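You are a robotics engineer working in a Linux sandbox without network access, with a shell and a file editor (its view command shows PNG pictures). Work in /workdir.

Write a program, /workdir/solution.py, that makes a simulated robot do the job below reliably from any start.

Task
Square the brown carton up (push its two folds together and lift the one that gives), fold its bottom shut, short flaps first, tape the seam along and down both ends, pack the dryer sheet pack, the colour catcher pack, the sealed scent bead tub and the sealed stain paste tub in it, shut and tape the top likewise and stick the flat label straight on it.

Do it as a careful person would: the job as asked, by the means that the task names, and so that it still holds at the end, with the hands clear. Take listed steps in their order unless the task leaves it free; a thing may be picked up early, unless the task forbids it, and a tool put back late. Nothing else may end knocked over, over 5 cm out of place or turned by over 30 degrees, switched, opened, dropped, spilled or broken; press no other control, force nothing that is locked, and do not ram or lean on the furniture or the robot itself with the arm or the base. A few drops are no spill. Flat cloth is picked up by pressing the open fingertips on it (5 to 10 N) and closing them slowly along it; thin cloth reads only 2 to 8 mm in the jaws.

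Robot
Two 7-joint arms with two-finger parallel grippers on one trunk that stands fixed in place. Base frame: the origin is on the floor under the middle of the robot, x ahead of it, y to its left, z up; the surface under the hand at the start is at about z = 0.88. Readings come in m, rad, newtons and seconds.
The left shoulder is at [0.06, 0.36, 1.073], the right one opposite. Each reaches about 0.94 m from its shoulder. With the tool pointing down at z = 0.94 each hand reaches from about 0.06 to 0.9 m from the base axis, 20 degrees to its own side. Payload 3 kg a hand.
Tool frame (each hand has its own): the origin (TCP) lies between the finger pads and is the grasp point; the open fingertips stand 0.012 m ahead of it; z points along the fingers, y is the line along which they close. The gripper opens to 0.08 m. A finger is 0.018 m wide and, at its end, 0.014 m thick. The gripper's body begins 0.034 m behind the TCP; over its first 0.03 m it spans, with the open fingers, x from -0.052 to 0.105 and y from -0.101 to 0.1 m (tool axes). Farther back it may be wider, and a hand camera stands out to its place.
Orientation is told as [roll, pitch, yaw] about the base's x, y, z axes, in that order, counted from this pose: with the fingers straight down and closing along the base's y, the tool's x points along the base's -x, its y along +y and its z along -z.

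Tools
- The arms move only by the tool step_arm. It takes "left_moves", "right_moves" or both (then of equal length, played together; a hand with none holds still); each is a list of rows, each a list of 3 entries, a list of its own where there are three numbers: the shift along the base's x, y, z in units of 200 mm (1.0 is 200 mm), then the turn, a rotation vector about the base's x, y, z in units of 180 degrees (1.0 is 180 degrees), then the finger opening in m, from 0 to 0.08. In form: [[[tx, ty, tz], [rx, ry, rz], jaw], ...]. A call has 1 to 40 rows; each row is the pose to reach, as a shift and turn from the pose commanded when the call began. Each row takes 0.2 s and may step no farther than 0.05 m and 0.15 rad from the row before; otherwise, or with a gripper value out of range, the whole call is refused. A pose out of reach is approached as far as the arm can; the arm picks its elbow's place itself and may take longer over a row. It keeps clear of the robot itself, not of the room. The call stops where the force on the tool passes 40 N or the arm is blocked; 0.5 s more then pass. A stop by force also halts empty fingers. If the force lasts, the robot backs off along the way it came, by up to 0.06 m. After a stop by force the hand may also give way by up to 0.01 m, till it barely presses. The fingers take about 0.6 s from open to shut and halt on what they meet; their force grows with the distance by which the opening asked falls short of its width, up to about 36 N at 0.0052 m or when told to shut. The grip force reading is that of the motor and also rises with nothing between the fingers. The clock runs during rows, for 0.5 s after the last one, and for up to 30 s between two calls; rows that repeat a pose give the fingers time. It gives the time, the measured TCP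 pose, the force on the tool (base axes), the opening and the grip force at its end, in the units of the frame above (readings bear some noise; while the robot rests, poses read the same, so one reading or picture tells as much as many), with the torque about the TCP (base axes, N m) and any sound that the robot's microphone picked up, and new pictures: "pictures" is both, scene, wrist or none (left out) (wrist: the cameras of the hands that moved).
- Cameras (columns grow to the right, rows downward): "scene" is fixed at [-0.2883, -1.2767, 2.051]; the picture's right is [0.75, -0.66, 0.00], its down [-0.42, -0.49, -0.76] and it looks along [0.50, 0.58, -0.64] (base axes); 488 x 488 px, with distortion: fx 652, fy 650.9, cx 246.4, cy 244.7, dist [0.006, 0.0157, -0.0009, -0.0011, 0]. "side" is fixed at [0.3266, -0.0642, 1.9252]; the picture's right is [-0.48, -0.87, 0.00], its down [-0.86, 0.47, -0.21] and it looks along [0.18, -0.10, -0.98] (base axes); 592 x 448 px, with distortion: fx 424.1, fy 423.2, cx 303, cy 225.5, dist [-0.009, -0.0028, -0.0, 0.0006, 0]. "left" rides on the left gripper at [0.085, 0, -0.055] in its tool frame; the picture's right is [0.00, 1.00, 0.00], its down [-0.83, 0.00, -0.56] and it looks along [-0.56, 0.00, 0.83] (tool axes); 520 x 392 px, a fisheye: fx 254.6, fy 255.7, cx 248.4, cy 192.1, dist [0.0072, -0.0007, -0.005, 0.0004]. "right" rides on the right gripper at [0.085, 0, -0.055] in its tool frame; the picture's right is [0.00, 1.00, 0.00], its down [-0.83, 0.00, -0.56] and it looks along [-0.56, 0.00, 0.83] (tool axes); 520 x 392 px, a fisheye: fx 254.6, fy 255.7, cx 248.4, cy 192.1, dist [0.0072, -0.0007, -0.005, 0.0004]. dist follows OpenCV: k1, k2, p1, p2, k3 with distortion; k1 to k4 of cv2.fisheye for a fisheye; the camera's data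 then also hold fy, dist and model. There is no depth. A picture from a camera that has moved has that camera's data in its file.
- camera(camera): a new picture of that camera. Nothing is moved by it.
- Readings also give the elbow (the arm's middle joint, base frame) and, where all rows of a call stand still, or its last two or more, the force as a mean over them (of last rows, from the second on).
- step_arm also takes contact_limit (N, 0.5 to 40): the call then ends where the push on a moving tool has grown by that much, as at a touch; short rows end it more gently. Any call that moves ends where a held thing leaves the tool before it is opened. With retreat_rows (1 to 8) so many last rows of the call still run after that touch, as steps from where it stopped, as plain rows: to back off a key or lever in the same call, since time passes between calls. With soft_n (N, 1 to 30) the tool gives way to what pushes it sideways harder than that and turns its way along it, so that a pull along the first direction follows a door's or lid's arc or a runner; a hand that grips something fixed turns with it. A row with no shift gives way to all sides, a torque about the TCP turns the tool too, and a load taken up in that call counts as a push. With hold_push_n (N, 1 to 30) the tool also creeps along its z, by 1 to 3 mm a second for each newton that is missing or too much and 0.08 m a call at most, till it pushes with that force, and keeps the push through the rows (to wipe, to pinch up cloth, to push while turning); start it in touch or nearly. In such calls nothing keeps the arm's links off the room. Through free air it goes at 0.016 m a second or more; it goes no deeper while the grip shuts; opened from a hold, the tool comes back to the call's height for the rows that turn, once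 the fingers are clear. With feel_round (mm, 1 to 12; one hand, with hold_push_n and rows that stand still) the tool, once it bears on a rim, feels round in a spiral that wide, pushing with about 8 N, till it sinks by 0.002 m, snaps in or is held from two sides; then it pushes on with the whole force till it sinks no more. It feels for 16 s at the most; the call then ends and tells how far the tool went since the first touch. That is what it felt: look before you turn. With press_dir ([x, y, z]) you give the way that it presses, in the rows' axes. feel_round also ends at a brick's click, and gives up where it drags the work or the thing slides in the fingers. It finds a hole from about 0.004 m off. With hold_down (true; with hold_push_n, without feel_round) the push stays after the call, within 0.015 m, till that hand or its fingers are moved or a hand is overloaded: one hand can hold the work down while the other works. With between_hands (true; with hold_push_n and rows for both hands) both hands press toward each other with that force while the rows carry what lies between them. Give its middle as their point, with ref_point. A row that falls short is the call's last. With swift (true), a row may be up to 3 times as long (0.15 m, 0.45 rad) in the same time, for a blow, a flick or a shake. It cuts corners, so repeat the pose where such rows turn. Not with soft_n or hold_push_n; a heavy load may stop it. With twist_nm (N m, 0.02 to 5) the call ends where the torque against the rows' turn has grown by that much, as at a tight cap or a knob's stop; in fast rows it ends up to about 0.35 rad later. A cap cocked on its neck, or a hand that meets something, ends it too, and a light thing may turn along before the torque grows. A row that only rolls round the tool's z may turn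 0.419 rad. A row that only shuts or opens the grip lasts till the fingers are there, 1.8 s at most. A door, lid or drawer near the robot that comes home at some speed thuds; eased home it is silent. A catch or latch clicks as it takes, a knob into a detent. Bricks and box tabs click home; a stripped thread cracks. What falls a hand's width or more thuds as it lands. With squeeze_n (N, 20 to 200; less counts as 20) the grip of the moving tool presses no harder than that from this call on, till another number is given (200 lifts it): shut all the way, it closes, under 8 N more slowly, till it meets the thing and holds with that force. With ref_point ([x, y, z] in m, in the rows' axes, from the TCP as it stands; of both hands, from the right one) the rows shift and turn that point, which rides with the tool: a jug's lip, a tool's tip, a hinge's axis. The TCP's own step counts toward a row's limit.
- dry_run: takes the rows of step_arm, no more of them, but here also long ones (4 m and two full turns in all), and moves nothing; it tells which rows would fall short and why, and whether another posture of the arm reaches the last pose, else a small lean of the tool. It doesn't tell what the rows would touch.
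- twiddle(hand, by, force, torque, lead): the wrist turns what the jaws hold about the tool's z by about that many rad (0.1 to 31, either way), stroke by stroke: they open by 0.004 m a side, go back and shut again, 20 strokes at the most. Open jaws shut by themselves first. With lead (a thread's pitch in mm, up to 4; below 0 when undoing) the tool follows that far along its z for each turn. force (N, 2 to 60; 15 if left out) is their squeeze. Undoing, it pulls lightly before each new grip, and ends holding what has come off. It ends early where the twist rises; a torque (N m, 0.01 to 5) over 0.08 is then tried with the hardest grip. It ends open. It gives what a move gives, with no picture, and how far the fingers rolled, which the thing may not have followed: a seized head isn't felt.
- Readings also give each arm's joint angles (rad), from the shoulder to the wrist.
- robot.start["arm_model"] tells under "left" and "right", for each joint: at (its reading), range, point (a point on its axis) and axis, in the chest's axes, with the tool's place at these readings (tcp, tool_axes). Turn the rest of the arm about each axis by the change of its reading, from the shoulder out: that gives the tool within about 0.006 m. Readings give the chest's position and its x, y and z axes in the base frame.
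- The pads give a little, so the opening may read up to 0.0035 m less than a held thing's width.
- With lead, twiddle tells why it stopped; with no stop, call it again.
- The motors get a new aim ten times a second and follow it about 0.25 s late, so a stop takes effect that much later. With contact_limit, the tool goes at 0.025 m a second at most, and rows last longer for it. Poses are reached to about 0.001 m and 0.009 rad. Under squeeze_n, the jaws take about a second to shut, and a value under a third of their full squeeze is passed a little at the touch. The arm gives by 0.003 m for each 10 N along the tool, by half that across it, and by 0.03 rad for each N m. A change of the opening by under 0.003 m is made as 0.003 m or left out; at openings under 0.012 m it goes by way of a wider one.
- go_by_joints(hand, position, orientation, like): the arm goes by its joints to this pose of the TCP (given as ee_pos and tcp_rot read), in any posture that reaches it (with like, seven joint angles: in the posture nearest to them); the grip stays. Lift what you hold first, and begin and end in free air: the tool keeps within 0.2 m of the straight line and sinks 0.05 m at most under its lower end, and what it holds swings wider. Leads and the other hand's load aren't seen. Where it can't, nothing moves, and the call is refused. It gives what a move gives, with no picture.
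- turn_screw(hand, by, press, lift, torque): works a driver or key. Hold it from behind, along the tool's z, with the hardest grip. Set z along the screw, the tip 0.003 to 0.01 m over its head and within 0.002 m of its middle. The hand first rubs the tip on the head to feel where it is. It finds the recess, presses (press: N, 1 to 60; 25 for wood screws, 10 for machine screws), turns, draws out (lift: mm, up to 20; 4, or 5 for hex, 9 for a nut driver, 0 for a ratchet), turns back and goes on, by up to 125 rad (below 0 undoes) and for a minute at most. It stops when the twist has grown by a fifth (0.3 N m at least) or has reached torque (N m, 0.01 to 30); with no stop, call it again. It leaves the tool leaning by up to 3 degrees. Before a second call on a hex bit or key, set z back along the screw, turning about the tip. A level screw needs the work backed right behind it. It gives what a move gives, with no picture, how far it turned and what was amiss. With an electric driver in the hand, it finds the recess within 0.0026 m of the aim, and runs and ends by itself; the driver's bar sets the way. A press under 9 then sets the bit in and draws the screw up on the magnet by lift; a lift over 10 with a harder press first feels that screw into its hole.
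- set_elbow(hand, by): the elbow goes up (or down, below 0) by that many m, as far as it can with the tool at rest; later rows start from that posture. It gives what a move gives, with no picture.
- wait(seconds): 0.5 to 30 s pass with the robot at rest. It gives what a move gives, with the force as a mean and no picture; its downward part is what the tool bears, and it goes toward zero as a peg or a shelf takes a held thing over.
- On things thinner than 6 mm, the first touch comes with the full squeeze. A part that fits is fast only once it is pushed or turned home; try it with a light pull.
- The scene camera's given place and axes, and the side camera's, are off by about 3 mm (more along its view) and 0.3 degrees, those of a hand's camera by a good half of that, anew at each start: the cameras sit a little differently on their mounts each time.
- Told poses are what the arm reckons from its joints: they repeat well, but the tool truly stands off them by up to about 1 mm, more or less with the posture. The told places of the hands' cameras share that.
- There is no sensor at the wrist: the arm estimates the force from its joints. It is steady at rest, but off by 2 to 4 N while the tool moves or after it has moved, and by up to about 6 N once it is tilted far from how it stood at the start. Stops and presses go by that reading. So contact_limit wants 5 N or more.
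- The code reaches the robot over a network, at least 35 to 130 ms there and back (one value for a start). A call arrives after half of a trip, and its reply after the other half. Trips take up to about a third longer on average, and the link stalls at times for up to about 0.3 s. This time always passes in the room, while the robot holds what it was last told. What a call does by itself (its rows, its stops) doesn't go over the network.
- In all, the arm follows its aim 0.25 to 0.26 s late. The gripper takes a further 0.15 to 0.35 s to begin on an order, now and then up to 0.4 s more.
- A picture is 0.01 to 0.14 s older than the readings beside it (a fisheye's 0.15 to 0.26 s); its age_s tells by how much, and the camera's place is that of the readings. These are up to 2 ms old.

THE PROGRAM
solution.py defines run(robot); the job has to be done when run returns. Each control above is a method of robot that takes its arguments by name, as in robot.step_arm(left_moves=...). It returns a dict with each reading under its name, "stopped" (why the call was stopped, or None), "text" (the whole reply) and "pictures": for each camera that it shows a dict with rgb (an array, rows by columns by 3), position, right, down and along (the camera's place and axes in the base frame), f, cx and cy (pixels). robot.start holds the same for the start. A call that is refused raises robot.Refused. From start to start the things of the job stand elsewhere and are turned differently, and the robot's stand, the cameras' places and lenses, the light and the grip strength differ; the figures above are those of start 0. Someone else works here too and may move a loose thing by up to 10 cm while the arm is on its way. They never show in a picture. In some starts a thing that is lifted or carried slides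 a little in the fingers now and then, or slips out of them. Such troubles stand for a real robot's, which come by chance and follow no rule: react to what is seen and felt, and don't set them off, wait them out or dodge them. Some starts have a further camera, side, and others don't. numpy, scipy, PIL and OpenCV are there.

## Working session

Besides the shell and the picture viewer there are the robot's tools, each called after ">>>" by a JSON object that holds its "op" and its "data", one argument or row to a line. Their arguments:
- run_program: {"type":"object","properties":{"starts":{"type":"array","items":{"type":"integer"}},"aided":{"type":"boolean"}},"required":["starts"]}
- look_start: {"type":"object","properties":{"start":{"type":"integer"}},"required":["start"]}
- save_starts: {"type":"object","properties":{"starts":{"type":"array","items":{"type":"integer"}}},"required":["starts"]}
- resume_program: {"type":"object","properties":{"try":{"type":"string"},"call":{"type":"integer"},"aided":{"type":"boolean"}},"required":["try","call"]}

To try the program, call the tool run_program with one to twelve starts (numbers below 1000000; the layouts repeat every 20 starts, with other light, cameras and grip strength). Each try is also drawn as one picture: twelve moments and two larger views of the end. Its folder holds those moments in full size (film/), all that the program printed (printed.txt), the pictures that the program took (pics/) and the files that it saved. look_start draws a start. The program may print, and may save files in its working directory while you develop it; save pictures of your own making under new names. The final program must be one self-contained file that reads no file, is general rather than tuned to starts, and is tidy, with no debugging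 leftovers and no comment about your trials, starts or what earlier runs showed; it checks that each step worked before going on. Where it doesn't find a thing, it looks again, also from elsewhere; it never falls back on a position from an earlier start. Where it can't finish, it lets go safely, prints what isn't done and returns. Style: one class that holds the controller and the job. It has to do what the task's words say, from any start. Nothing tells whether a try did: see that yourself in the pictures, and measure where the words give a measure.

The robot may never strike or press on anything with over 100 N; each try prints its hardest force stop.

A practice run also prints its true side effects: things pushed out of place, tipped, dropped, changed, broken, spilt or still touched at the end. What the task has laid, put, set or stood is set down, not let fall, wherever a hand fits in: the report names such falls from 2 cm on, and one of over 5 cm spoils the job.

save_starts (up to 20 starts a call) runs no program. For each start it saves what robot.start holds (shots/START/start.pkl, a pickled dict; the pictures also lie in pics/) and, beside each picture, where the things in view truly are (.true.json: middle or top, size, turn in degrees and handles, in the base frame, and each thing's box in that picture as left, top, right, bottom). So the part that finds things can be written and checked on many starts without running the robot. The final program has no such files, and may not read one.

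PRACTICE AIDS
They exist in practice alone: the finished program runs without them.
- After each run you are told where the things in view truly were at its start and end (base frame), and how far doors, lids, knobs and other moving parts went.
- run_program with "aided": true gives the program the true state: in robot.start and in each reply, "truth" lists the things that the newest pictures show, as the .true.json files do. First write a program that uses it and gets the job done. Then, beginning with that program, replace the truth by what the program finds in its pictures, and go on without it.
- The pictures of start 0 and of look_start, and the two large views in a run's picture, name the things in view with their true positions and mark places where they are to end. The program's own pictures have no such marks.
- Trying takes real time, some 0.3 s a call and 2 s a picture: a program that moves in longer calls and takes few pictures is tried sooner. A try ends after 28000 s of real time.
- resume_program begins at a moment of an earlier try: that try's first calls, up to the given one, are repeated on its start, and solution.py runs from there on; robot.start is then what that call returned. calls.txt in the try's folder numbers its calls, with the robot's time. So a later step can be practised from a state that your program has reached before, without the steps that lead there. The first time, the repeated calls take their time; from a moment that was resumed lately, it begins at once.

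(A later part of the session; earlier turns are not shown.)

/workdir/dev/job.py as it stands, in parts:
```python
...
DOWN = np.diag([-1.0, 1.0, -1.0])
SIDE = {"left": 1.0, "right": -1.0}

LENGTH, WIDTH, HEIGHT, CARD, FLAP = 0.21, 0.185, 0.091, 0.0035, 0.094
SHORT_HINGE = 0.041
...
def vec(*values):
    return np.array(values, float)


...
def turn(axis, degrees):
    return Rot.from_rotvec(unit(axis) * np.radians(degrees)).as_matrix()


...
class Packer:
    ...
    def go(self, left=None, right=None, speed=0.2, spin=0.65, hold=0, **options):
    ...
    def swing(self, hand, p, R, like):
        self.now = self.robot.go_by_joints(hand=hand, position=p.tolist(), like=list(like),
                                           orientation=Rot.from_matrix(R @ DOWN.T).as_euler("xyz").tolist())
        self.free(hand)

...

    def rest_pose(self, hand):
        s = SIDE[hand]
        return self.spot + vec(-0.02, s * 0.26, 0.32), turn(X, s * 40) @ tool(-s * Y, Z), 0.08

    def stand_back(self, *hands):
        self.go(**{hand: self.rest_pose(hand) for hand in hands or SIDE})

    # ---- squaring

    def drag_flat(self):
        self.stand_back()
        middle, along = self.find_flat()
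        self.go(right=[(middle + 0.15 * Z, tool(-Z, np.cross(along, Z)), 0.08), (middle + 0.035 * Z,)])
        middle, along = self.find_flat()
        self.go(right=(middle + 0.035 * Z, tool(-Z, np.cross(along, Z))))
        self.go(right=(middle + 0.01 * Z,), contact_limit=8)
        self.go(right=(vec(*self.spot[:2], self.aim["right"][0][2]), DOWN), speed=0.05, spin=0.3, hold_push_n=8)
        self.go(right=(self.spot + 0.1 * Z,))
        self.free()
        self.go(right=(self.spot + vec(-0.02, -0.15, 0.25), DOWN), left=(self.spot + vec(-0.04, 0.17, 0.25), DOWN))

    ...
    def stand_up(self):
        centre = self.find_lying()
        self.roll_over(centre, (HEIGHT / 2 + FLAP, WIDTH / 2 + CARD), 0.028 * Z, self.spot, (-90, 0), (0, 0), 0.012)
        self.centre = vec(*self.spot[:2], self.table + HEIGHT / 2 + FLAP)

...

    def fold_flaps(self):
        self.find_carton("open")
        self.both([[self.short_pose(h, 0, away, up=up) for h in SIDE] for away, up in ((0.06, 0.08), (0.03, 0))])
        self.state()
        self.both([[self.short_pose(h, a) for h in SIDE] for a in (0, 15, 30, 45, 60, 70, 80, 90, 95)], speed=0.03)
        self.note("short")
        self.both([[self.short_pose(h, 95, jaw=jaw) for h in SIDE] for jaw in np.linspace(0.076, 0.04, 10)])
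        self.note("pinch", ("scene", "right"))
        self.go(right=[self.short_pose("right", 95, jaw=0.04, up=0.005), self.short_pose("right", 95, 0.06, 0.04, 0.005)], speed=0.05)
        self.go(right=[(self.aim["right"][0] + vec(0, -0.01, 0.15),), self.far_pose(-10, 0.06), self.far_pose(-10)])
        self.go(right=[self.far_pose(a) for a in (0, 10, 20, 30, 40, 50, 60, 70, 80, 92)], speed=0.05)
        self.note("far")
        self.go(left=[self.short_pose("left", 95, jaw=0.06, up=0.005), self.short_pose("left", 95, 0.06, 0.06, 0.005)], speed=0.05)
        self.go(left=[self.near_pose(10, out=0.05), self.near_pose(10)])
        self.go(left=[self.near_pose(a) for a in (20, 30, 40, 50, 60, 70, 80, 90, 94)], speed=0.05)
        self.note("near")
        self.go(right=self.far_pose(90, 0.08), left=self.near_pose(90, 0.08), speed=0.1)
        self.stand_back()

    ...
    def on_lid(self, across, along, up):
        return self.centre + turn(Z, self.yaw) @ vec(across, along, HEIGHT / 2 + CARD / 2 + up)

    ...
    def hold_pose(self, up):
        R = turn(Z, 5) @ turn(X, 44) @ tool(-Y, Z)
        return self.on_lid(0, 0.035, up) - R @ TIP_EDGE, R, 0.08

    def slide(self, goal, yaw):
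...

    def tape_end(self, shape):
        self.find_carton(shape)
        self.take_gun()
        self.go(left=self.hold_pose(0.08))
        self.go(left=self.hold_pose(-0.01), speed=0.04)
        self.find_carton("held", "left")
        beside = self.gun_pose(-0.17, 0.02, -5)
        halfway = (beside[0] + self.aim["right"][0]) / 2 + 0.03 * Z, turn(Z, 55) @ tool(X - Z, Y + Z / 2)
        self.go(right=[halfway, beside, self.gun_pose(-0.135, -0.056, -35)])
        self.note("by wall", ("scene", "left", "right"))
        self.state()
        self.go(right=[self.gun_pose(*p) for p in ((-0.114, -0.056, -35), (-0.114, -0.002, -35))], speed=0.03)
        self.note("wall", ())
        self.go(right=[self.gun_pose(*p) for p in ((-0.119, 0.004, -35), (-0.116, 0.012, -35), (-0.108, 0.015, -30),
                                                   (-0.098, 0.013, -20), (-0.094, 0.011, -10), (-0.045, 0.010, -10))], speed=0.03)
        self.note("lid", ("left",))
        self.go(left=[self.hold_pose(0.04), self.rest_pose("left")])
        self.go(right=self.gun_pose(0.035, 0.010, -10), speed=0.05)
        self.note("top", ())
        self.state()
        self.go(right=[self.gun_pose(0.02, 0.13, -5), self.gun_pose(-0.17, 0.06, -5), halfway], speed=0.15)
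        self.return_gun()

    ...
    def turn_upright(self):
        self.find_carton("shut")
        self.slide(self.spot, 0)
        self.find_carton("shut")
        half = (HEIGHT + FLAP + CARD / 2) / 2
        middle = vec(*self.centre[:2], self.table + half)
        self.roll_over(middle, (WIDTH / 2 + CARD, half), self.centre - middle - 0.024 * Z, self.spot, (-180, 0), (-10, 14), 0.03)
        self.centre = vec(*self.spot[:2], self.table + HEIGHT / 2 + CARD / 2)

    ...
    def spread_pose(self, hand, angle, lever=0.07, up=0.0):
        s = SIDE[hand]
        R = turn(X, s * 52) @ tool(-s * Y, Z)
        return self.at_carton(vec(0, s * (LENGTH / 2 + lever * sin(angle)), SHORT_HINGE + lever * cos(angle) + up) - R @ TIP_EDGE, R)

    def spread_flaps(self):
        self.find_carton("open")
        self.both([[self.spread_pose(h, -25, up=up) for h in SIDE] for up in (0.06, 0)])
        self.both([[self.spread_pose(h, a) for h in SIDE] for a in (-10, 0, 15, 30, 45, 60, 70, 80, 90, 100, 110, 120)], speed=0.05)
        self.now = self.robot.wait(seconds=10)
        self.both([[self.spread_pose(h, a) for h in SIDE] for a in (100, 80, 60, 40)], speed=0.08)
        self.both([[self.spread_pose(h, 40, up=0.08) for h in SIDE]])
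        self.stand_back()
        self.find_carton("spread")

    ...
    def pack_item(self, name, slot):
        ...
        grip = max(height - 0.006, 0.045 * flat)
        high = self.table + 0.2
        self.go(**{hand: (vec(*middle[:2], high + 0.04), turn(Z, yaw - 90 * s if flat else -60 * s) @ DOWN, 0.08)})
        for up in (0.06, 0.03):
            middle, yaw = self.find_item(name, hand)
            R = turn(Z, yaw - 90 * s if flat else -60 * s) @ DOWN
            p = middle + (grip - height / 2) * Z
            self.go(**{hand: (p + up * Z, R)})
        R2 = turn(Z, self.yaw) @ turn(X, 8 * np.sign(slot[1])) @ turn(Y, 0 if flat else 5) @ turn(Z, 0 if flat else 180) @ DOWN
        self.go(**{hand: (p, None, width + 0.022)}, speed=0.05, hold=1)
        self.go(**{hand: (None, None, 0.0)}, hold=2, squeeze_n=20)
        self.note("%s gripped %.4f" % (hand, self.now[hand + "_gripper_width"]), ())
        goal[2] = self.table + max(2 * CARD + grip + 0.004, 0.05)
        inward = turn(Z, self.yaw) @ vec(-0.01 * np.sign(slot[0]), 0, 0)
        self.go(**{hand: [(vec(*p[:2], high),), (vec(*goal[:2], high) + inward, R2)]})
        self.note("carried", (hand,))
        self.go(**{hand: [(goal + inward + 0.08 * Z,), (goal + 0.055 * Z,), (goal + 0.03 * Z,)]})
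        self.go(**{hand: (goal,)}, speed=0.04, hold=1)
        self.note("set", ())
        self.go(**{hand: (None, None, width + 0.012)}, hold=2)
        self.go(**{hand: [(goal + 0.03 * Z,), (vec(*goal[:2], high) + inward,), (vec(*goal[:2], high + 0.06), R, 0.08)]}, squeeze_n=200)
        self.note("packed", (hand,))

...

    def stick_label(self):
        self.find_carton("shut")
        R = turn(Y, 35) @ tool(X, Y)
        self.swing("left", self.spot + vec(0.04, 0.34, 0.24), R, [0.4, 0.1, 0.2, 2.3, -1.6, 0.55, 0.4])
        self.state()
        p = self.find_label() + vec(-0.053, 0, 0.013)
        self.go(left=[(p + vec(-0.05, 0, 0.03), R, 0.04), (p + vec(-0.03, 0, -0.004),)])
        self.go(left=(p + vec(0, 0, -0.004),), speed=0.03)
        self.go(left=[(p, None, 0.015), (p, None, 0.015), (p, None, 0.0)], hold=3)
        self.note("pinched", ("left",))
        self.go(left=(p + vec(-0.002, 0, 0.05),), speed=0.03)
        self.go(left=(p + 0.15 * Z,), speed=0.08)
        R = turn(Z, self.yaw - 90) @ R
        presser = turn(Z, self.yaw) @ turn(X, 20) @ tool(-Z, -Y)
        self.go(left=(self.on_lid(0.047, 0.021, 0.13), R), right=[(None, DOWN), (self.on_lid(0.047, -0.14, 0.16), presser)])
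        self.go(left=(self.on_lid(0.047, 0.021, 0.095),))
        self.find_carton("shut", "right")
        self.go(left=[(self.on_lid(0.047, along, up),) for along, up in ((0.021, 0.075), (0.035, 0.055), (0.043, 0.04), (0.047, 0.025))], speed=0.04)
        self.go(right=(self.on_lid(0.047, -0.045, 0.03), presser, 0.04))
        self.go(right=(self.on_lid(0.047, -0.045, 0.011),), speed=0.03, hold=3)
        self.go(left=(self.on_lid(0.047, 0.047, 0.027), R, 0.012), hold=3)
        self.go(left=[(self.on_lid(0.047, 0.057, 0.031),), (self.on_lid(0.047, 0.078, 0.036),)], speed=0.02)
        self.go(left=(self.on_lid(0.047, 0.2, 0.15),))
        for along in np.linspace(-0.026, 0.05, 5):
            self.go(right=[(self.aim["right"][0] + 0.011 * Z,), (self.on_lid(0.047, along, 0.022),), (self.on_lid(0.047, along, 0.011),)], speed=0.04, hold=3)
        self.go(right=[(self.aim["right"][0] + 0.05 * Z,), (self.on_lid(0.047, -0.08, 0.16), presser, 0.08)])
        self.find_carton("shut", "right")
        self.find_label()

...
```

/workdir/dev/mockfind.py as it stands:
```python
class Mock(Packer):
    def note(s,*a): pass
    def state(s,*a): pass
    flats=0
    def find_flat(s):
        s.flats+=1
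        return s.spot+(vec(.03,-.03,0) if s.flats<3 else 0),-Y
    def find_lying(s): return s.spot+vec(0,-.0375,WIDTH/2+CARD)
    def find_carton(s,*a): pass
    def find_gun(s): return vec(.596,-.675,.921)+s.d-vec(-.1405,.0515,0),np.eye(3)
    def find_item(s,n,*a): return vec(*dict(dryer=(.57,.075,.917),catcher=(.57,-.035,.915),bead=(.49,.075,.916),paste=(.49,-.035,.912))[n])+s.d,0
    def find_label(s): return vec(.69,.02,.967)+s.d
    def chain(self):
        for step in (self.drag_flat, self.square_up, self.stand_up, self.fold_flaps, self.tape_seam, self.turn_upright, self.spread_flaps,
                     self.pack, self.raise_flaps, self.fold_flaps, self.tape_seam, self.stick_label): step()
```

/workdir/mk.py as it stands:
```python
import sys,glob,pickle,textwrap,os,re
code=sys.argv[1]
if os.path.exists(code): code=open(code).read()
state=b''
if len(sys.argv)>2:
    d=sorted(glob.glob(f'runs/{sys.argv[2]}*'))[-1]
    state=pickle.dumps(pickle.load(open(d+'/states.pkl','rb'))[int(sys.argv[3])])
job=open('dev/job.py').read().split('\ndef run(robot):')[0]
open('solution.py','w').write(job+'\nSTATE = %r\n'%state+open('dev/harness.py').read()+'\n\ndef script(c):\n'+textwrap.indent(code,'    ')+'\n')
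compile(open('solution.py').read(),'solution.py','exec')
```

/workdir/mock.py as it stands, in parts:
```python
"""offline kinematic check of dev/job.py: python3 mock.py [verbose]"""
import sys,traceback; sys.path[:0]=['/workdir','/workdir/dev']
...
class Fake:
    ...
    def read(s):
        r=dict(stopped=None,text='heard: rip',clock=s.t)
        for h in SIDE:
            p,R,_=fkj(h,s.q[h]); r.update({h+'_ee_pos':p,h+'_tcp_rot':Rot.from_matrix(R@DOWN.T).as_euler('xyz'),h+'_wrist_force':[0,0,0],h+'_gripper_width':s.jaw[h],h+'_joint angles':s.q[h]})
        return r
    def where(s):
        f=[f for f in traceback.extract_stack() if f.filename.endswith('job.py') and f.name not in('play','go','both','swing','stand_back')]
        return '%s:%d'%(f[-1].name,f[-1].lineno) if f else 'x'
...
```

```bash
cd /workdir && cat > /tmp/k8.py <<'E'
import sys; sys.path[:0]=['/workdir','/tmp']
from mock import *
def swivel(h,Q):
    s=-1 if h=='left' else 1
    R=ak.Rz(s*Q[:,0])@ak.Ry(Q[:,1])@ak.Rz(s*Q[:,2]); e=R@np.array([.0825,0,.316]); w=e+R@ak.Ry(Q[:,3])@np.array([-.0825,0,.384])
    w=w/np.linalg.norm(w,axis=1)[:,None]; l=np.cross(Z,w); l/=np.linalg.norm(l,axis=1)[:,None]; u=np.cross(w,l)
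    return np.degrees(np.arctan2((e*l).sum(1),(e*u).sum(1)))
def fam(h,p,R):
    Q=ak.iks(h,p,R,720); sw=swivel(h,Q); m=np.minimum(Q-ak.LO,ak.HI-Q).min(1); out=''
    for a in range(-60,61,15):
        k=np.where((abs(sw-a)<3)&(Q[:,4]>-.5))[0]
        out+=' %3d:'%a+('   --     ' if not len(k) else '%.2f/%5.2f'%(m[k].max(),Q[k[m[k].argmax()],5]))
    return out
if __name__=='__main__':
  for d in ((0,0),(-.1,.05),(-.1,.15),(.067,.154),(0,.2)):
    f=Fake(*d); c=Mock(f); c.d=f.d; c.spot=vec(.55,-.32,.88)+f.d; c.centre=c.spot+.047*Z
    print(d)
    for h in SIDE:
        print(h[0],'rest  ',fam(h,*c.rest_pose(h)[:2]))
        print(h[0],'spread',fam(h,*c.spread_pose(h,-25)[:2]))
        print(h[0],'spr120',fam(h,*c.spread_pose(h,120)[:2]))
    print('l hold  ',fam('left',*c.hold_pose(0.17)[:2]))
E
python3 /tmp/k8.py
```

```text
(0, 0)
l rest    -60:0.58/ 1.67 -45:   --      -30:0.58/ 1.29 -15:0.53/ 1.08   0:0.45/ 0.91  15:0.32/ 0.76  30:0.11/ 0.64  45:   --       60:   --     
l spread  -60:0.37/ 1.28 -45:0.37/ 1.10 -30:0.34/ 0.97 -15:0.29/ 0.83   0:0.18/ 0.70  15:   --       30:   --       45:   --       60:   --     
l spr120  -60:0.64/ 1.28 -45:0.68/ 1.13 -30:0.68/ 0.91 -15:0.64/ 0.75   0:0.56/ 0.58  15:0.37/ 0.43  30:0.02/ 0.33  45:   --       60:   --     
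r rest    -60:0.61/ 1.70 -45:0.76/ 1.72 -30:0.92/ 1.77 -15:1.05/ 1.85   0:1.17/ 1.95  15:1.09/ 2.04  30:0.95/ 2.17  45:0.80/ 2.32  60:0.65/ 2.48
r spread  -60:0.36/ 1.10 -45:0.57/ 1.06 -30:0.78/ 1.08 -15:0.81/ 1.16   0:0.83/ 1.29  15:0.86/ 1.44  30:0.88/ 1.61  45:0.90/ 1.81  60:0.81/ 1.94
r spr120  -60:0.54/ 1.08 -45:0.76/ 1.02 -30:0.85/ 1.02 -15:0.87/ 1.09   0:0.89/ 1.21  15:0.92/ 1.37  30:0.94/ 1.54  45:0.95/ 1.68  60:0.74/ 1.87
l hold    -60:   --      -45:0.18/ 1.09 -30:0.15/ 0.95 -15:0.10/ 0.84   0:   --       15:   --       30:   --       45:0.09/ 0.63  60:   --     
(-0.1, 0.05)
l rest    -60:0.62/ 1.67 -45:   --      -30:0.60/ 1.29 -15:0.54/ 1.07   0:0.45/ 0.87  15:0.29/ 0.71  30:0.06/ 0.58  45:   --       60:0.02/ 0.60
l spread  -60:0.46/ 1.29 -45:   --      -30:0.45/ 0.90 -15:0.40/ 0.73   0:0.27/ 0.55  15:0.02/ 0.41  30:   --       45:   --       60:   --     
l spr120  -60:0.70/ 1.29 -45:0.78/ 1.08 -30:0.80/ 0.89 -15:0.78/ 0.66   0:0.72/ 0.48  15:0.55/ 0.28  30:0.02/ 0.14  45:0.02/-0.56  60:   --     
r rest    -60:0.61/ 1.64 -45:0.79/ 1.67 -30:0.96/ 1.73 -15:1.02/ 1.83   0:1.04/ 1.95  15:1.06/ 2.06  30:0.85/ 2.22  45:0.80/ 2.33  60:0.64/ 2.48
r spread  -60:0.29/ 1.02 -45:0.43/ 0.99 -30:0.44/ 1.02 -15:0.46/ 1.11   0:0.48/ 1.24  15:0.51/ 1.41  30:0.53/ 1.60  45:0.55/ 1.80  60:0.57/ 2.01
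r spr120  -60:0.48/ 1.00 -45:0.47/ 0.93 -30:0.47/ 0.92 -15:0.49/ 1.01   0:0.51/ 1.14  15:0.54/ 1.30  30:0.56/ 1.50  45:0.58/ 1.69  60:0.60/ 1.91
l hold    -60:0.27/ 1.27 -45:   --      -30:0.26/ 0.88 -15:0.20/ 0.71   0:0.08/ 0.55  15:   --       30:0.10/ 0.39  45:   --       60:   --     
(-0.1, 0.15)
l rest    -60:   --      -45:0.65/ 1.67 -30:0.64/ 1.50 -15:0.63/ 1.29   0:0.57/ 1.09  15:0.43/ 0.92  30:0.25/ 0.79  45:   --       60:   --     
l spread  -60:0.63/ 1.37 -45:   --      -30:0.61/ 0.96 -15:0.56/ 0.77   0:0.45/ 0.59  15:0.22/ 0.43  30:   --       45:   --       60:   --     
l spr120  -60:0.63/ 1.41 -45:0.64/ 1.21 -30:   --      -15:0.64/ 0.78   0:0.62/ 0.55  15:0.59/ 0.35  30:0.31/ 0.19  45:0.05/-0.52  60:   --     
r rest    -60:0.49/ 1.45 -45:0.67/ 1.50 -30:0.78/ 1.58 -15:0.80/ 1.69   0:0.83/ 1.82  15:0.85/ 1.97  30:0.88/ 2.14  45:0.87/ 2.26  60:0.69/ 2.44
r spread  -60:0.04/ 0.84 -45:0.29/ 0.80 -30:0.37/ 0.83 -15:0.40/ 0.93   0:0.43/ 1.08  15:0.45/ 1.27  30:0.47/ 1.46  45:0.49/ 1.68  60:0.50/ 1.90
r spr120  -60:0.29/ 0.80 -45:0.34/ 0.75 -30:0.34/ 0.75 -15:0.37/ 0.86   0:0.40/ 1.02  15:0.42/ 1.21  30:0.44/ 1.41  45:0.46/ 1.64  60:0.47/ 1.87
l hold    -60:0.42/ 1.39 -45:   --      -30:0.41/ 0.97 -15:0.36/ 0.78   0:0.25/ 0.61  15:0.03/ 0.45  30:   --       45:0.17/ 0.42  60:   --     
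(0.067, 0.154)
l rest    -60:0.79/ 1.89 -45:0.79/ 1.72 -30:0.76/ 1.54 -15:0.72/ 1.36   0:0.64/ 1.19  15:0.53/ 1.05  30:0.36/ 0.92  45:0.16/ 0.85  60:   --     
l spread  -60:0.63/ 1.44 -45:0.63/ 1.28 -30:0.61/ 1.12 -15:0.55/ 0.96   0:0.45/ 0.81  15:0.29/ 0.69  30:0.05/ 0.62  45:   --       60:   --     
l spr120  -60:0.68/ 1.47 -45:0.87/ 1.30 -30:0.90/ 1.10 -15:0.86/ 0.92   0:0.77/ 0.74  15:0.61/ 0.58  30:0.34/ 0.48  45:   --       60:   --     
r rest    -60:0.41/ 1.41 -45:0.58/ 1.43 -30:0.73/ 1.50 -15:0.87/ 1.59   0:0.99/ 1.72  15:1.08/ 1.87  30:1.14/ 1.98  45:0.97/ 2.15  60:0.80/ 2.32
r spread  -60:0.10/ 0.92 -45:0.32/ 0.87 -30:0.55/ 0.89 -15:0.76/ 0.98   0:0.91/ 1.11  15:0.99/ 1.28  30:1.01/ 1.47  45:1.00/ 1.62  60:   --     
r spr120  -60:0.29/ 0.88 -45:0.53/ 0.81 -30:0.78/ 0.83 -15:0.91/ 0.92   0:0.94/ 1.06  15:0.96/ 1.24  30:0.98/ 1.41  45:0.96/ 1.57  60:0.74/ 1.76
l hold    -60:0.43/ 1.45 -45:0.44/ 1.27 -30:0.42/ 1.13 -15:0.37/ 0.98   0:0.29/ 0.83  15:0.14/ 0.71  30:   --       45:   --       60:   --     
(0, 0.2)
l rest    -60:   --      -45:0.87/ 1.79 -30:0.84/ 1.61 -15:0.78/ 1.43   0:0.69/ 1.24  15:0.57/ 1.07  30:0.41/ 0.95  45:0.19/ 0.86  60:   --     
l spread  -60:0.71/ 1.53 -45:   --      -30:0.71/ 1.12 -15:0.65/ 0.94   0:0.54/ 0.75  15:0.36/ 0.60  30:0.07/ 0.51  45:   --       60:   --     
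l spr120  -60:0.68/ 1.53 -45:   --      -30:0.85/ 1.11 -15:0.84/ 0.89   0:0.82/ 0.70  15:0.73/ 0.53  30:0.42/ 0.39  45:   --       60:   --     
r rest    -60:0.37/ 1.30 -45:0.56/ 1.34 -30:0.72/ 1.42 -15:0.87/ 1.53   0:1.00/ 1.67  15:1.03/ 1.83  30:1.05/ 2.00  45:0.96/ 2.14  60:0.81/ 2.32
r spread  -60:   --      -45:0.21/ 0.74 -30:0.49/ 0.77 -15:0.71/ 0.87   0:0.74/ 1.02  15:0.76/ 1.19  30:0.78/ 1.40  45:0.79/ 1.60  60:0.73/ 1.80
r spr120  -60:   --      -45:0.46/ 0.68 -30:0.63/ 0.70 -15:0.66/ 0.81   0:0.69/ 0.98  15:0.71/ 1.17  30:0.73/ 1.37  45:0.74/ 1.57  60:0.74/ 1.73
l hold    -60:0.52/ 1.53 -45:   --      -30:0.51/ 1.12 -15:0.46/ 0.95   0:0.37/ 0.78  15:0.20/ 0.63  30:   --       45:   --       60:   --     
```

```bash
cd /workdir && cat > /tmp/k9.py <<'E'
import sys; sys.path[:0]=['/workdir','/tmp']
from k8 import *
for d in ((0,0),(-.1,.05),(-.1,.15),(.067,.154),(0,.2),(-.03,.1)):
    f=Fake(*d); c=Mock(f); c.d=f.d; c.spot=vec(.55,-.32,.88)+f.d
    for h,a in (('left',-25),('right',5)):
        Q=ak.iks(h,*c.rest_pose(h)[:2],2000); sw=swivel(h,Q); k=np.where((abs(sw-a)<1)&(Q[:,4]>0)&(abs(Q[:,2])<1.6))[0]
        print(d,h,Q[k[:1]])
E
python3 /tmp/k9.py
```

```text
(0, 0) left [[-1.02 -0.38  1.41  1.94  1.32  1.19  1.51]]
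(0, 0) right [[-0.28  0.19 -0.48  1.59  0.73  1.98  0.87]]
(-0.1, 0.05) left [[-0.3  -0.53  0.75  2.29  1.3   1.19  1.5 ]]
(-0.1, 0.05) right [[-1.28 -0.19  0.47  1.99  0.68  1.97  0.78]]
(-0.1, 0.15) left [[-0.38 -0.64  0.58  2.4   1.23  1.4   1.38]]
(-0.1, 0.15) right [[-0.84 -0.37  0.21  2.2   0.76  1.86  0.92]]
(0.067, 0.154) left [[-1.38 -0.39  1.41  1.9   1.27  1.47  1.33]]
(0.067, 0.154) right [[ 0.38  0.12 -0.84  1.74  0.85  1.76  1.07]]
(0, 0.2) left [[-0.94 -0.46  0.92  2.14  1.23  1.54  1.26]]
(0, 0.2) right [[-0.89 -0.19  0.47  2.03  0.86  1.71  1.06]]
(-0.03, 0.1) left [[-0.68 -0.46  0.92  2.17  1.28  1.33  1.4 ]]
(-0.03, 0.1) right [[-1.35 -0.13  0.71  1.93  0.77  1.86  0.92]]
```

```bash
cd /workdir && python3 - <<'E'
s=open('dev/job.py').read()
s=s.replace('''LENGTH, WIDTH, HEIGHT''','''POSTURE = {"left": [-0.7, -0.45, 0.9, 2.2, 1.3, 1.3, 1.4], "right": [-0.6, -0.15, 0.0, 1.95, 0.77, 1.86, 0.9]}

LENGTH, WIDTH, HEIGHT''',1)
s=s.replace('''    # ---- squaring
''','''    def relax(self, *hands):
        self.stand_back(*hands)
        for hand in hands or SIDE:
            self.swing(hand, *self.rest_pose(hand)[:2], POSTURE[hand])

    def within_reach(self):
        return self.spot - np.clip(self.spot[0] - 0.53, 0.0, 0.035) * X

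    # ---- squaring
''',1)
s=s.replace("self.go(right=(vec(*self.spot[:2], self.aim","self.go(right=(vec(*self.within_reach()[:2], self.aim")
s=s.replace("0.028 * Z, self.spot, (-90","0.028 * Z, self.within_reach(), (-90")
s=s.replace("self.centre = vec(*self.spot[:2]","self.centre = vec(*self.within_reach()[:2]")
s=s.replace("- 0.024 * Z, self.spot,","- 0.024 * Z, self.within_reach(),")
s=s.replace('''    def fold_flaps(self):
''','''    def fold_flaps(self):
        self.relax()
''')
s=s.replace('''    def tape_end(self, shape):
''','''    def tape_end(self, shape):
        self.relax()
''')
s=s.replace('''    def spread_flaps(self):
''','''    def spread_flaps(self):
        self.relax()
''')
s=s.replace('''        self.stand_back()
        self.find_carton("spread")
        self.both''','''        self.relax()
        self.find_carton("spread")
        self.both''')
s=s.replace('''        self.slide(self.spot, 0)
''','''        self.slide(self.spot, 0)
        self.relax()
''')
s=s.replace("""[(vec(*p[:2], high),), (vec(*goal[:2], high) + inward, R2)]""","""[(vec(*p[:2], high),), (vec(*goal[:2], high) + inward, level)]""")
s=s.replace("""        R2 = turn(Z, self.yaw) @ turn(X, 8""","""        level = turn(Z, self.yaw + (0 if flat else 180)) @ DOWN
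        R2 = turn(Z, self.yaw) @ turn(X, 8""")
s=s.replace("[(goal + inward + 0.08 * Z,), (goal + 0.055","[(goal + inward + 0.08 * Z, R2), (goal + 0.055")
s=s.replace("(vec(*goal[:2], high) + inward,), (vec(*goal[:2], high + 0.06), R, 0.08)]","(vec(*goal[:2], high) + inward, level), (self.spot + vec(-0.03, 0.17, 0.25), R, 0.08)]")
open('dev/job.py','w').write(s)
E
time python3 mock.py
```

```text
--- layout 0 0 time 800
   arc:167 left stretch 0.770 [ 0.93  1.1  -0.05  0.77 -0.04  1.38 -0.66]
   fold_flaps:279 arms 0.011 [0.12 0.63 0.89 1.78 1.32 0.32 1.08]
--- layout -0.1 0.05 time 800
   fold_flaps:279 arms 0.011 [-0.93 -0.43  1.66  2.1   1.86  0.97  1.23]
   pack_item:428 right feeder 0.010 [-1.4  -0.68  2.14  1.83  0.67  1.02 -1.11]
   pack_item:429 right feeder 0.010 [-1.4  -0.68  2.14  1.83  0.67  1.02 -1.11]
--- layout -0.1 0.15 time 802
   fold_flaps:279 arms 0.011 [-0.63 -0.46  1.21  2.34  1.8   1.13  1.16]
   pack_item:428 right feeder 0.010 [ 0.13  0.54  0.81  1.88 -0.48  0.93 -0.41]
   pack_item:429 right feeder 0.010 [ 0.13  0.54  0.81  1.88 -0.48  0.93 -0.41]
   stick_label:469 left limit 0.047 [-0.22  0.2   0.99  2.16 -2.81  0.09  1.06]
   stick_label:470 left limit 0.045 [-0.74  0.14  1.5   2.22 -2.82  0.05  1.08]
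   stick_label:470 left jump -0.666 [-2.27  0.44  2.81  2.62 -1.72 -0.14 -0.11]
--- layout 0.067 0.154 time 804
   fold_flaps:279 arms 0.011 [-0.27  0.45  0.93  2.01  1.31  0.61  1.01]
   tape_end:338 left limit 0.033 [-0.22  0.4   1.    1.75  0.4   0.63  2.04]
   tape_end:339 left limit 0.041 [-0.22  0.41  1.    1.76  0.4   0.61  2.04]
   tape_end:351 left limit 0.075 [-0.21  0.44  1.    1.81  0.4   0.54  2.  ]
   spread_flaps:387 left limit 0.080 [-0.26  0.39  0.99  1.84  0.31  0.69  2.  ]
   pack_item:420 right stretch 0.791 [ 0.38  0.85  0.7   0.79 -0.51  1.63 -0.72]
   pack_item:425 right stretch 0.935 [ 0.32  0.83  0.71  0.94 -0.5   1.53 -0.69]
   stick_label:462 right stretch 0.861 [-0.16  0.75  0.52  0.86 -0.04  1.76 -2.04]
--- layout 0 0.2 time 799
   fold_flaps:279 arms 0.011 [-0.43  0.21  0.99  2.24  1.5   0.75  0.9 ]
   stick_label:463 left jump -0.601 [-0.24  0.37  0.81  1.93 -2.06 -0.1   0.11]
real	0m20.428s
user	0m20.131s
sys	0m0.174s
```

```bash
cd /workdir && cat > /tmp/k9.py <<'E'
import sys; sys.path[:0]=['/workdir','/tmp']
from k8 import *
f=Fake(0,0); c=Mock(f); c.spot=vec(.55,-.32,.88)
for h,a,p in (('left',-30,(.48,.12,1.26)),('right',5,(.48,-.56,1.26))):
    Q=ak.iks(h,vec(*p),c.rest_pose(h)[1],2000); sw=swivel(h,Q); k=np.where((abs(sw-a)<1)&(Q[:,4]>0)&(abs(Q[:,2])<1.6))[0]
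    print(h,Q[k[:1]])
E
python3 /tmp/k9.py
```

```text
left [[-0.74 -0.59  0.71  2.16  1.23  1.62  1.39]]
right [[ 0.61  0.08 -1.41  1.65  0.73  2.09  0.91]]
```

```bash
cd /workdir && python3 - <<'E'
s=open('dev/job.py').read()
import re
s=re.sub(r'POSTURE = .*\n','''HOME = {"left": ([0.48, 0.12, 1.26], [-0.74, -0.59, 0.71, 2.16, 1.23, 1.62, 1.39]),
        "right": ([0.48, -0.56, 1.26], [-0.3, 0.05, -0.5, 1.65, 0.73, 2.07, 0.91])}
''',s,1)
s=s.replace('''        self.stand_back(*hands)
        for hand in hands or SIDE:
            self.swing(hand, *self.rest_pose(hand)[:2], POSTURE[hand])
''','''        for hand in hands or SIDE:
            place, joints = HOME[hand]
            self.swing(hand, vec(*place), self.rest_pose(hand)[1], joints)
        self.stand_back(*hands)
''')
open('dev/job.py','w').write(s)
E
time python3 mock.py
```

```text
--- layout 0 0 time 803
   arc:169 left stretch 0.770 [ 0.93  1.1  -0.05  0.77 -0.04  1.38 -0.66]
   fold_flaps:281 arms 0.011 [0.04 0.5  0.96 1.78 1.11 0.37 1.39]
--- layout -0.1 0.05 time 801
   fold_flaps:281 arms 0.011 [-0.91 -0.6   1.57  2.12  1.95  1.11  1.27]
--- layout -0.1 0.15 time 803
   fold_flaps:281 arms 0.011 [-0.71 -0.58  1.25  2.34  1.86  1.24  1.18]
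   stick_label:471 left limit 0.047 [-0.22  0.2   0.99  2.16 -2.81  0.09  1.06]
   stick_label:472 left limit 0.045 [-0.74  0.14  1.5   2.22 -2.82  0.05  1.08]
   stick_label:472 left jump -0.666 [-2.27  0.44  2.81  2.62 -1.72 -0.14 -0.11]
--- layout 0.067 0.154 time 806
   fold_flaps:281 arms 0.011 [-0.46  0.33  1.12  1.99  1.19  0.67  1.24]
   tape_end:340 left limit 0.021 [-0.23  0.41  1.02  1.75  0.38  0.62  2.06]
   tape_end:341 left limit 0.029 [-0.23  0.41  1.02  1.77  0.38  0.61  2.05]
   tape_end:353 left limit 0.062 [-0.22  0.45  1.02  1.81  0.38  0.54  2.02]
   spread_flaps:389 left limit 0.068 [-0.28  0.4   1.01  1.84  0.29  0.69  2.01]
   pack_item:422 right stretch 0.808 [ 0.54  0.78  0.31  0.81 -0.22  1.58 -0.8 ]
   stick_label:464 right stretch 0.855 [ 0.05  0.71  0.11  0.86  0.22  1.77 -2.14]
--- layout 0 0.2 time 802
   fold_flaps:281 arms 0.011 [-0.84 -0.11  1.31  2.2   1.53  1.01  1.11]
   stick_label:465 left jump -0.601 [-0.24  0.37  0.81  1.93 -2.06 -0.1   0.11]<stdin>:3: DeprecationWarning: 'count' is passed as positional argument

real	0m20.137s
user	0m20.153s
sys	0m0.130s
```

```bash
cd /workdir && cat > /tmp/k10.py <<'E'
import sys; sys.path[:0]=['/workdir','/tmp']
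from k8 import *
import job
f=Fake(0,0); c=Mock(f); c.spot=vec(.55,-.32,.88)
h='left'
for p in ((.48,.12,1.26),(.55,.02,1.26)):
  for a in (-50,-40,-15,0,10):
    Q=ak.iks(h,vec(*p),c.rest_pose(h)[1],2000); sw=swivel(h,Q); k=np.where((abs(sw-a)<2)&(Q[:,4]>0)&(abs(Q[:,2])<1.6))[0]
    if not len(k): continue
    job.HOME[h]=(p,Q[k[0]]); print(p,a,Q[k[0]])
    out=''
    for d in ((0,0),(-.1,.05),(-.1,.15),(.067,.154),(0,.2)):
        f=Fake(*d); c=Mock(f); c.d=f.d; c.spot=vec(.55,-.32,.88)+f.d
        for zc,ph in ((1.0195,'fold'),(1.0195,'hold'),(.927,'fold'),(.927,'spread')):
            c.centre=vec(*c.within_reach()[:2],zc); c.yaw=0; n0=len(f.rows)
            if ph=='hold': c.yaw=42; c.centre=vec(*c.spot[:2],zc)+.015*Y; c.relax(); c.go(left=c.hold_pose(.06)); c.go(left=c.hold_pose(-.01))
            else: getattr(c,ph+'_flaps')()
            Q=np.array([r[2][h] for r in f.rows[n0:]]); m=np.minimum(Q-ak.LO,ak.HI-Q)
            out+=' %.2f(%d)'%(m.min(),m.min(0).argmin()+1)
        out+=' |'
    print(out)
E
python3 /tmp/k10.py
```

```text
(0.48, 0.12, 1.26) -50 [-1.1  -0.83  0.86  2.14  1.44  1.91  1.33]
 0.22(7) 0.20(7) 0.29(5) 0.29(7) | 0.22(7) 0.26(7) 0.26(5) 0.37(7) | 0.24(7) 0.41(7) 0.26(4) 0.54(7) | 0.37(7) 0.48(7) 0.55(7) 0.57(7) | 0.35(7) 0.55(7) 0.45(4) 0.65(7) |
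(0.48, 0.12, 1.26) -40 [-0.96 -0.72  0.82  2.15  1.35  1.78  1.35]
 0.27(7) 0.22(7) 0.35(5) 0.30(7) | 0.29(7) 0.29(7) 0.34(5) 0.38(7) | 0.29(7) 0.44(7) 0.27(4) 0.55(7) | 0.41(7) 0.49(7) 0.58(7) 0.56(7) | 0.39(7) 0.57(7) 0.46(4) 0.64(7) |
(0.48, 0.12, 1.26) -15 [-0.37 -0.47  0.47  2.17  1.09  1.45  1.45]
 0.43(7) 0.01(7) 0.44(7) 0.00(7) | 0.47(7) 0.01(7) 0.50(4) 0.02(7) | 0.36(4) 0.39(7) 0.30(4) 0.34(7) | 0.47(7) 0.17(7) 0.63(7) 0.18(7) | 0.46(7) 0.37(7) 0.48(4) 0.36(7) |
(0.48, 0.12, 1.26) 0 [ 0.18 -0.41  0.05  2.2   0.92  1.27  1.54]
 0.43(7) 0.00(7) 0.44(7) 0.00(7) | 0.47(7) 0.00(7) 0.46(7) 0.02(7) | 0.37(4) 0.29(7) 0.32(4) 0.29(7) | 0.48(7) 0.28(7) 0.56(7) 0.30(7) | 0.49(7) 0.38(7) 0.48(4) 0.38(7) |
(0.48, 0.12, 1.26) 10 [ 0.56 -0.43 -0.25  2.21  0.79  1.16  1.62]
 0.43(7) 0.03(7) 0.43(7) 0.06(7) | 0.40(7) 0.06(7) 0.39(7) 0.09(7) | 0.39(4) 0.26(7) 0.33(4) 0.27(7) | 0.48(7) 0.34(7) 0.49(7) 0.35(7) | 0.49(7) 0.39(7) 0.48(4) 0.39(7) |
(0.55, 0.02, 1.26) -50 [-1.25 -0.7   1.2   1.87  1.51  1.69  1.47]
 0.24(7) 0.21(7) 0.32(5) 0.30(7) | 0.27(7) 0.28(7) 0.31(5) 0.38(7) | 0.27(7) 0.43(7) 0.27(4) 0.55(7) | 0.38(7) 0.48(7) 0.55(7) 0.57(7) | 0.36(7) 0.56(7) 0.45(4) 0.65(7) |
(0.55, 0.02, 1.26) -40 [-1.18 -0.59  1.21  1.87  1.42  1.59  1.48]
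 0.27(7) 0.22(7) 0.36(5) 0.30(7) | 0.30(7) 0.29(7) 0.37(5) 0.39(7) | 0.29(7) 0.44(7) 0.28(4) 0.55(7) | 0.40(7) 0.49(7) 0.57(7) 0.57(7) | 0.38(7) 0.56(7) 0.46(4) 0.65(7) |
(0.55, 0.02, 1.26) -15 [-0.83 -0.27  1.09  1.89  1.14  1.3   1.55]
 0.42(7) 0.22(7) 0.45(7) 0.28(7) | 0.40(7) 0.31(7) 0.48(4) 0.37(7) | 0.34(4) 0.46(7) 0.29(4) 0.53(7) | 0.44(7) 0.05(7) 0.55(7) 0.07(7) | 0.42(7) 0.50(7) 0.47(4) 0.52(7) |
(0.55, 0.02, 1.26) 0 [ 0.19 -0.11  0.21  1.91  0.93  1.12  1.64]
 0.43(7) 0.02(7) 0.44(7) 0.00(7) | 0.45(7) 0.03(7) 0.45(7) 0.02(7) | 0.37(4) 0.29(7) 0.32(4) 0.29(7) | 0.47(7) 0.27(7) 0.47(7) 0.29(7) | 0.48(7) 0.38(7) 0.48(4) 0.38(7) |
(0.55, 0.02, 1.26) 10 [ 1.25 -0.16 -0.77  1.93  0.78  1.03  1.72]
 0.37(7) 0.16(7) 0.37(7) 0.20(7) | 0.21(7) 0.13(7) 0.18(7) 0.17(7) | 0.26(7) 0.21(7) 0.26(7) 0.24(7) | 0.41(7) 0.41(7) 0.41(7) 0.41(7) | 0.38(7) 0.38(7) 0.38(7) 0.38(7) |
```

```bash
cd /workdir && python3 - <<'E'
s=open('dev/job.py').read()
s=s.replace("[-0.74, -0.59, 0.71, 2.16, 1.23, 1.62, 1.39]","[-0.96, -0.72, 0.82, 2.15, 1.35, 1.78, 1.35]")
s=s.replace('''    def stick_label(self):
        self.find_carton("shut")
''','''    def stick_label(self):
        self.find_carton("shut")
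        self.slide(self.within_reach() + 0.015 * Y, 80)
        self.relax("right")
        self.find_carton("shut")
''')
s=s.replace("right=[(None, DOWN), (self.on_lid(0.047, -0.14, 0.16), presser)])","right=(self.on_lid(-0.03, -0.1, 0.16), turn(Z, -15) @ presser))")
open('dev/job.py','w').write(s)
E
time python3 mock.py
```

```text
--- layout 0 0 time 828
   arc:169 left stretch 0.770 [ 0.93  1.1  -0.05  0.77 -0.04  1.38 -0.66]
   fold_flaps:281 arms 0.011 [-1.29 -0.87  1.73  1.79  2.08  1.27  1.42]
   stick_label:467 right limit 0.013 [-2.16 -1.14  1.18  1.76  1.21  2.1   2.06]
   stick_label:467 right jump -1.598 [-1.67 -0.19  1.22  1.89  0.58  1.5   2.06]
   stick_label:467 arms -0.084 [ 0.63  0.37  0.38  1.71 -1.32  0.78  0.1 ]
   stick_label:467 right FAIL -0.129 [-2.81 -1.53  0.41  1.26  1.23  3.02  2.06]
   stick_label:468 arms -0.084 [ 0.71  0.5   0.38  1.62 -1.38  0.82  0.16]
   stick_label:470 arms -0.082 [ 0.71  0.5   0.38  1.62 -1.4   0.82  0.17]
   stick_label:471 right limit 0.000 [-2.69 -1.73  0.42  1.49  1.05  2.98  1.83]
   stick_label:471 arms -0.085 [-2.69 -1.73  0.42  1.49  1.05  2.98  1.83]
   stick_label:472 right FAIL -0.006 [-2.08 -1.73  0.86  1.91  0.98  2.57  2.08]
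   stick_label:472 arms -0.065 [-2.08 -1.73  0.86  1.91  0.98  2.57  2.08]
   stick_label:473 arms -0.065 [ 0.75  0.54  0.36  1.71 -1.5   0.82  0.34]
   stick_label:474 arms -0.063 [ 0.75  0.53  0.36  1.71 -1.5   0.82  0.34]
--- layout -0.1 0.05 time 826
   fold_flaps:281 arms 0.011 [-0.93 -0.9   1.47  2.14  2.12  1.35  1.38]
   stick_label:467 right limit 0.020 [-0.3  -0.38 -0.06  2.24  0.45  1.41  2.06]
   stick_label:467 arms -0.074 [ 0.59  0.07  0.43  2.07 -1.3   0.74  0.21]
   stick_label:467 right FAIL -0.115 [-2.6  -1.65  0.42  1.5   1.07  3.02  2.06]
   stick_label:468 arms -0.102 [ 0.67  0.25  0.46  1.95 -1.39  0.82  0.3 ]
   stick_label:470 arms -0.099 [ 0.67  0.26  0.46  1.95 -1.4   0.82  0.32]
   stick_label:471 right limit 0.015 [-2.48 -1.71  0.48  1.61  1.04  2.96  2.05]
   stick_label:471 arms -0.080 [-2.21 -1.71  0.64  1.79  0.92  2.78  2.05]
   stick_label:471 right FAIL -0.047 [-1.99 -1.71  0.76  1.96  0.88  2.63  2.05]
   stick_label:472 right limit 0.001 [-1.98 -1.73  0.78  1.98  0.89  2.62  2.07]
   stick_label:472 arms -0.051 [-1.95 -1.73  0.8   2.    0.89  2.6   2.08]
   stick_label:472 right FAIL -0.003 [-1.95 -1.73  0.8   2.    0.89  2.6   2.08]
   stick_label:473 arms -0.051 [ 0.71  0.32  0.45  2.02 -1.52  0.85  0.49]
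   stick_label:474 arms -0.048 [ 0.71  0.31  0.46  2.03 -1.51  0.85  0.49]
--- layout -0.1 0.15 time 829
   fold_flaps:281 arms 0.011 [-0.95 -0.72  1.52  2.4   2.07  1.37  1.05]
   stick_label:467 right limit 0.001 [-1.69 -1.29  0.95  2.13  1.22  2.16  2.08]
   stick_label:467 arms -0.043 [ 0.56 -0.06  0.41  2.24 -1.31  0.63  0.23]
   stick_label:467 right FAIL -0.130 [-2.47 -1.63  0.38  1.48  0.97  3.08  2.08]
   stick_label:468 arms -0.042 [ 0.56 -0.01  0.42  2.26 -1.42  0.63  0.35]
   stick_label:470 arms -0.039 [ 0.56  0.    0.42  2.26 -1.44  0.64  0.37]
   stick_label:471 right limit 0.019 [-2.41 -1.71  0.4   1.57  0.94  3.06  2.03]
   stick_label:471 arms -0.090 [-2.02 -1.71  0.59  1.79  0.82  2.84  2.03]
   stick_label:471 right FAIL -0.080 [-2.02 -1.71  0.59  1.79  0.82  2.84  2.03]
   stick_label:472 right limit 0.002 [-2.   -1.73  0.61  1.82  0.83  2.83  2.05]
   stick_label:472 arms -0.086 [-2.02 -1.72  0.6   1.8   0.82  2.84  2.02]
   stick_label:472 right FAIL -0.003 [-1.97 -1.73  0.63  1.85  0.84  2.8   2.07]
   stick_label:473 arms -0.078 [ 0.59  0.08  0.44  2.32 -1.59  0.69  0.58]
   stick_label:474 arms -0.079 [ 0.59  0.06  0.44  2.33 -1.58  0.69  0.58]
--- layout 0.067 0.154 time 832
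   fold_flaps:281 arms 0.011 [-1.42 -0.58  1.73  1.98  1.82  1.36  1.2 ]
   pack_item:422 right stretch 0.808 [ 0.54  0.78  0.31  0.81 -0.22  1.58 -0.8 ]
   pack_item:430 left feeder 0.010 [-0.37  0.36  0.63  2.04 -0.28  0.83 -1.16]
   pack_item:431 left feeder 0.010 [-0.37  0.36  0.63  2.04 -0.28  0.83 -1.16]
   stick_label:467 right limit 0.112 [ 0.03 -0.02 -0.2   1.88  0.6   1.34  1.96]
   stick_label:467 right FAIL -0.421 [-0.16  0.45  0.01  2.75  1.2   0.2   2.04]
   stick_label:471 right table -0.012 [0.08 0.97 0.06 2.4  2.15 0.17 1.08]
   stick_label:472 right table -0.015 [0.1  1.03 0.04 2.35 2.17 0.19 1.06]
   stick_label:477 right table -0.013 [0.09 1.01 0.04 2.37 2.17 0.19 1.07]
   stick_label:478 right table 0.019 [-0.43  0.63  0.54  2.71  1.62 -0.13  1.56]
   stick_label:478 right FAIL -0.020 [-0.43  0.63  0.54  2.71  1.62 -0.13  1.56]
--- layout 0 0.2 time 828
   fold_flaps:281 arms 0.011 [-1.11 -0.58  1.41  2.21  1.8   1.42  1.15]
   stick_label:467 right limit 0.026 [-1.65 -0.94  1.15  1.96  1.22  1.86  2.05]
   stick_label:467 right jump -0.800 [-0.87 -0.29  0.73  2.08  0.74  1.36  2.05]
   stick_label:467 right FAIL -0.228 [-2.13 -1.34  0.83  1.83  0.86  2.46  2.05]
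   stick_label:471 right limit 0.012 [-1.96 -1.72  0.66  1.91  0.73  2.73  1.93]
   stick_label:471 arms -0.066 [-1.96 -1.72  0.66  1.91  0.73  2.73  1.93]
   stick_label:472 right limit 0.002 [-1.96 -1.73  0.66  1.92  0.73  2.72  1.94]
   stick_label:472 arms -0.079 [-1.9  -1.73  0.71  1.97  0.76  2.68  2.  ]
   stick_label:473 arms -0.080 [ 0.57  0.1   0.23  2.28 -1.75  0.53  0.58]
   stick_label:474 arms -0.079 [ 0.58  0.09  0.23  2.29 -1.74  0.53  0.58]
   stick_label:475 arms -0.080 [ 0.66 -0.29  0.29  2.53 -1.37  0.56  0.33]
   stick_label:477 right limit 0.001 [-1.84 -1.73  0.7   2.02  0.72  2.67  2.  ]
   stick_label:477 arms -0.077 [-1.74 -1.7   0.69  2.08  0.62  2.64  2.  ]
   stick_label:478 right limit 0.003 [-2.12 -1.32  0.62  1.39  0.75  2.83  2.07]/workdir/mock.py:26: RuntimeWarning: divide by zero encountered in scalar divide
  q=np.clip(q+dq*min(1,.2/np.abs(dq).max()),ak.LO,ak.HI)

real	0m18.195s
user	0m18.193s
sys	0m0.126s
```

```bash
cd /workdir && python3 - <<'E'
s=open('dev/job.py').read()
s=s.replace('''        self.go(left=(self.on_lid(0.047, 0.021, 0.13), R), right=(self.on_lid(-0.03, -0.1, 0.16), turn(Z, -15) @ presser))
''','''        self.go(right=[(None, turn(Z, 45) @ DOWN), (self.on_lid(-0.06, -0.11, 0.13), turn(Z, -15) @ presser)])
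        self.go(left=(self.on_lid(0.047, 0.021, 0.13), R))
''')
s=s.replace('''        self.go(right=(self.on_lid(0.047, -0.045, 0.03), presser, 0.04))
''','''        self.go(right=[(self.on_lid(0.047, -0.075, 0.06), presser, 0.04), (self.on_lid(0.047, -0.045, 0.03),)])
''')
open('dev/job.py','w').write(s)
E
time python3 mock.py
```

```text
--- layout 0 0 time 834
   arc:169 left stretch 0.770 [ 0.93  1.1  -0.05  0.77 -0.04  1.38 -0.66]
   fold_flaps:281 arms 0.011 [-1.29 -0.87  1.73  1.79  2.08  1.27  1.42]
--- layout -0.1 0.05 time 832
   fold_flaps:281 arms 0.011 [-0.93 -0.9   1.47  2.14  2.12  1.35  1.38]
--- layout -0.1 0.15 time 834
   fold_flaps:281 arms 0.011 [-0.95 -0.72  1.52  2.4   2.07  1.37  1.05]
--- layout 0.067 0.154 time 838
   fold_flaps:281 arms 0.011 [-1.42 -0.58  1.73  1.98  1.82  1.36  1.2 ]
   pack_item:422 right stretch 0.808 [ 0.54  0.78  0.31  0.81 -0.22  1.58 -0.8 ]
   pack_item:430 left feeder 0.010 [-0.37  0.36  0.63  2.04 -0.28  0.83 -1.16]
   pack_item:431 left feeder 0.010 [-0.37  0.36  0.63  2.04 -0.28  0.83 -1.16]
--- layout 0 0.2 time 833
   fold_flaps:281 arms 0.011 [-1.11 -0.58  1.41  2.21  1.8   1.42  1.15]
real	0m17.471s
user	0m17.515s
sys	0m0.107s
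```

```bash
cd /workdir && python3 mk.py "c.run()"
```

```text
(no output)
```

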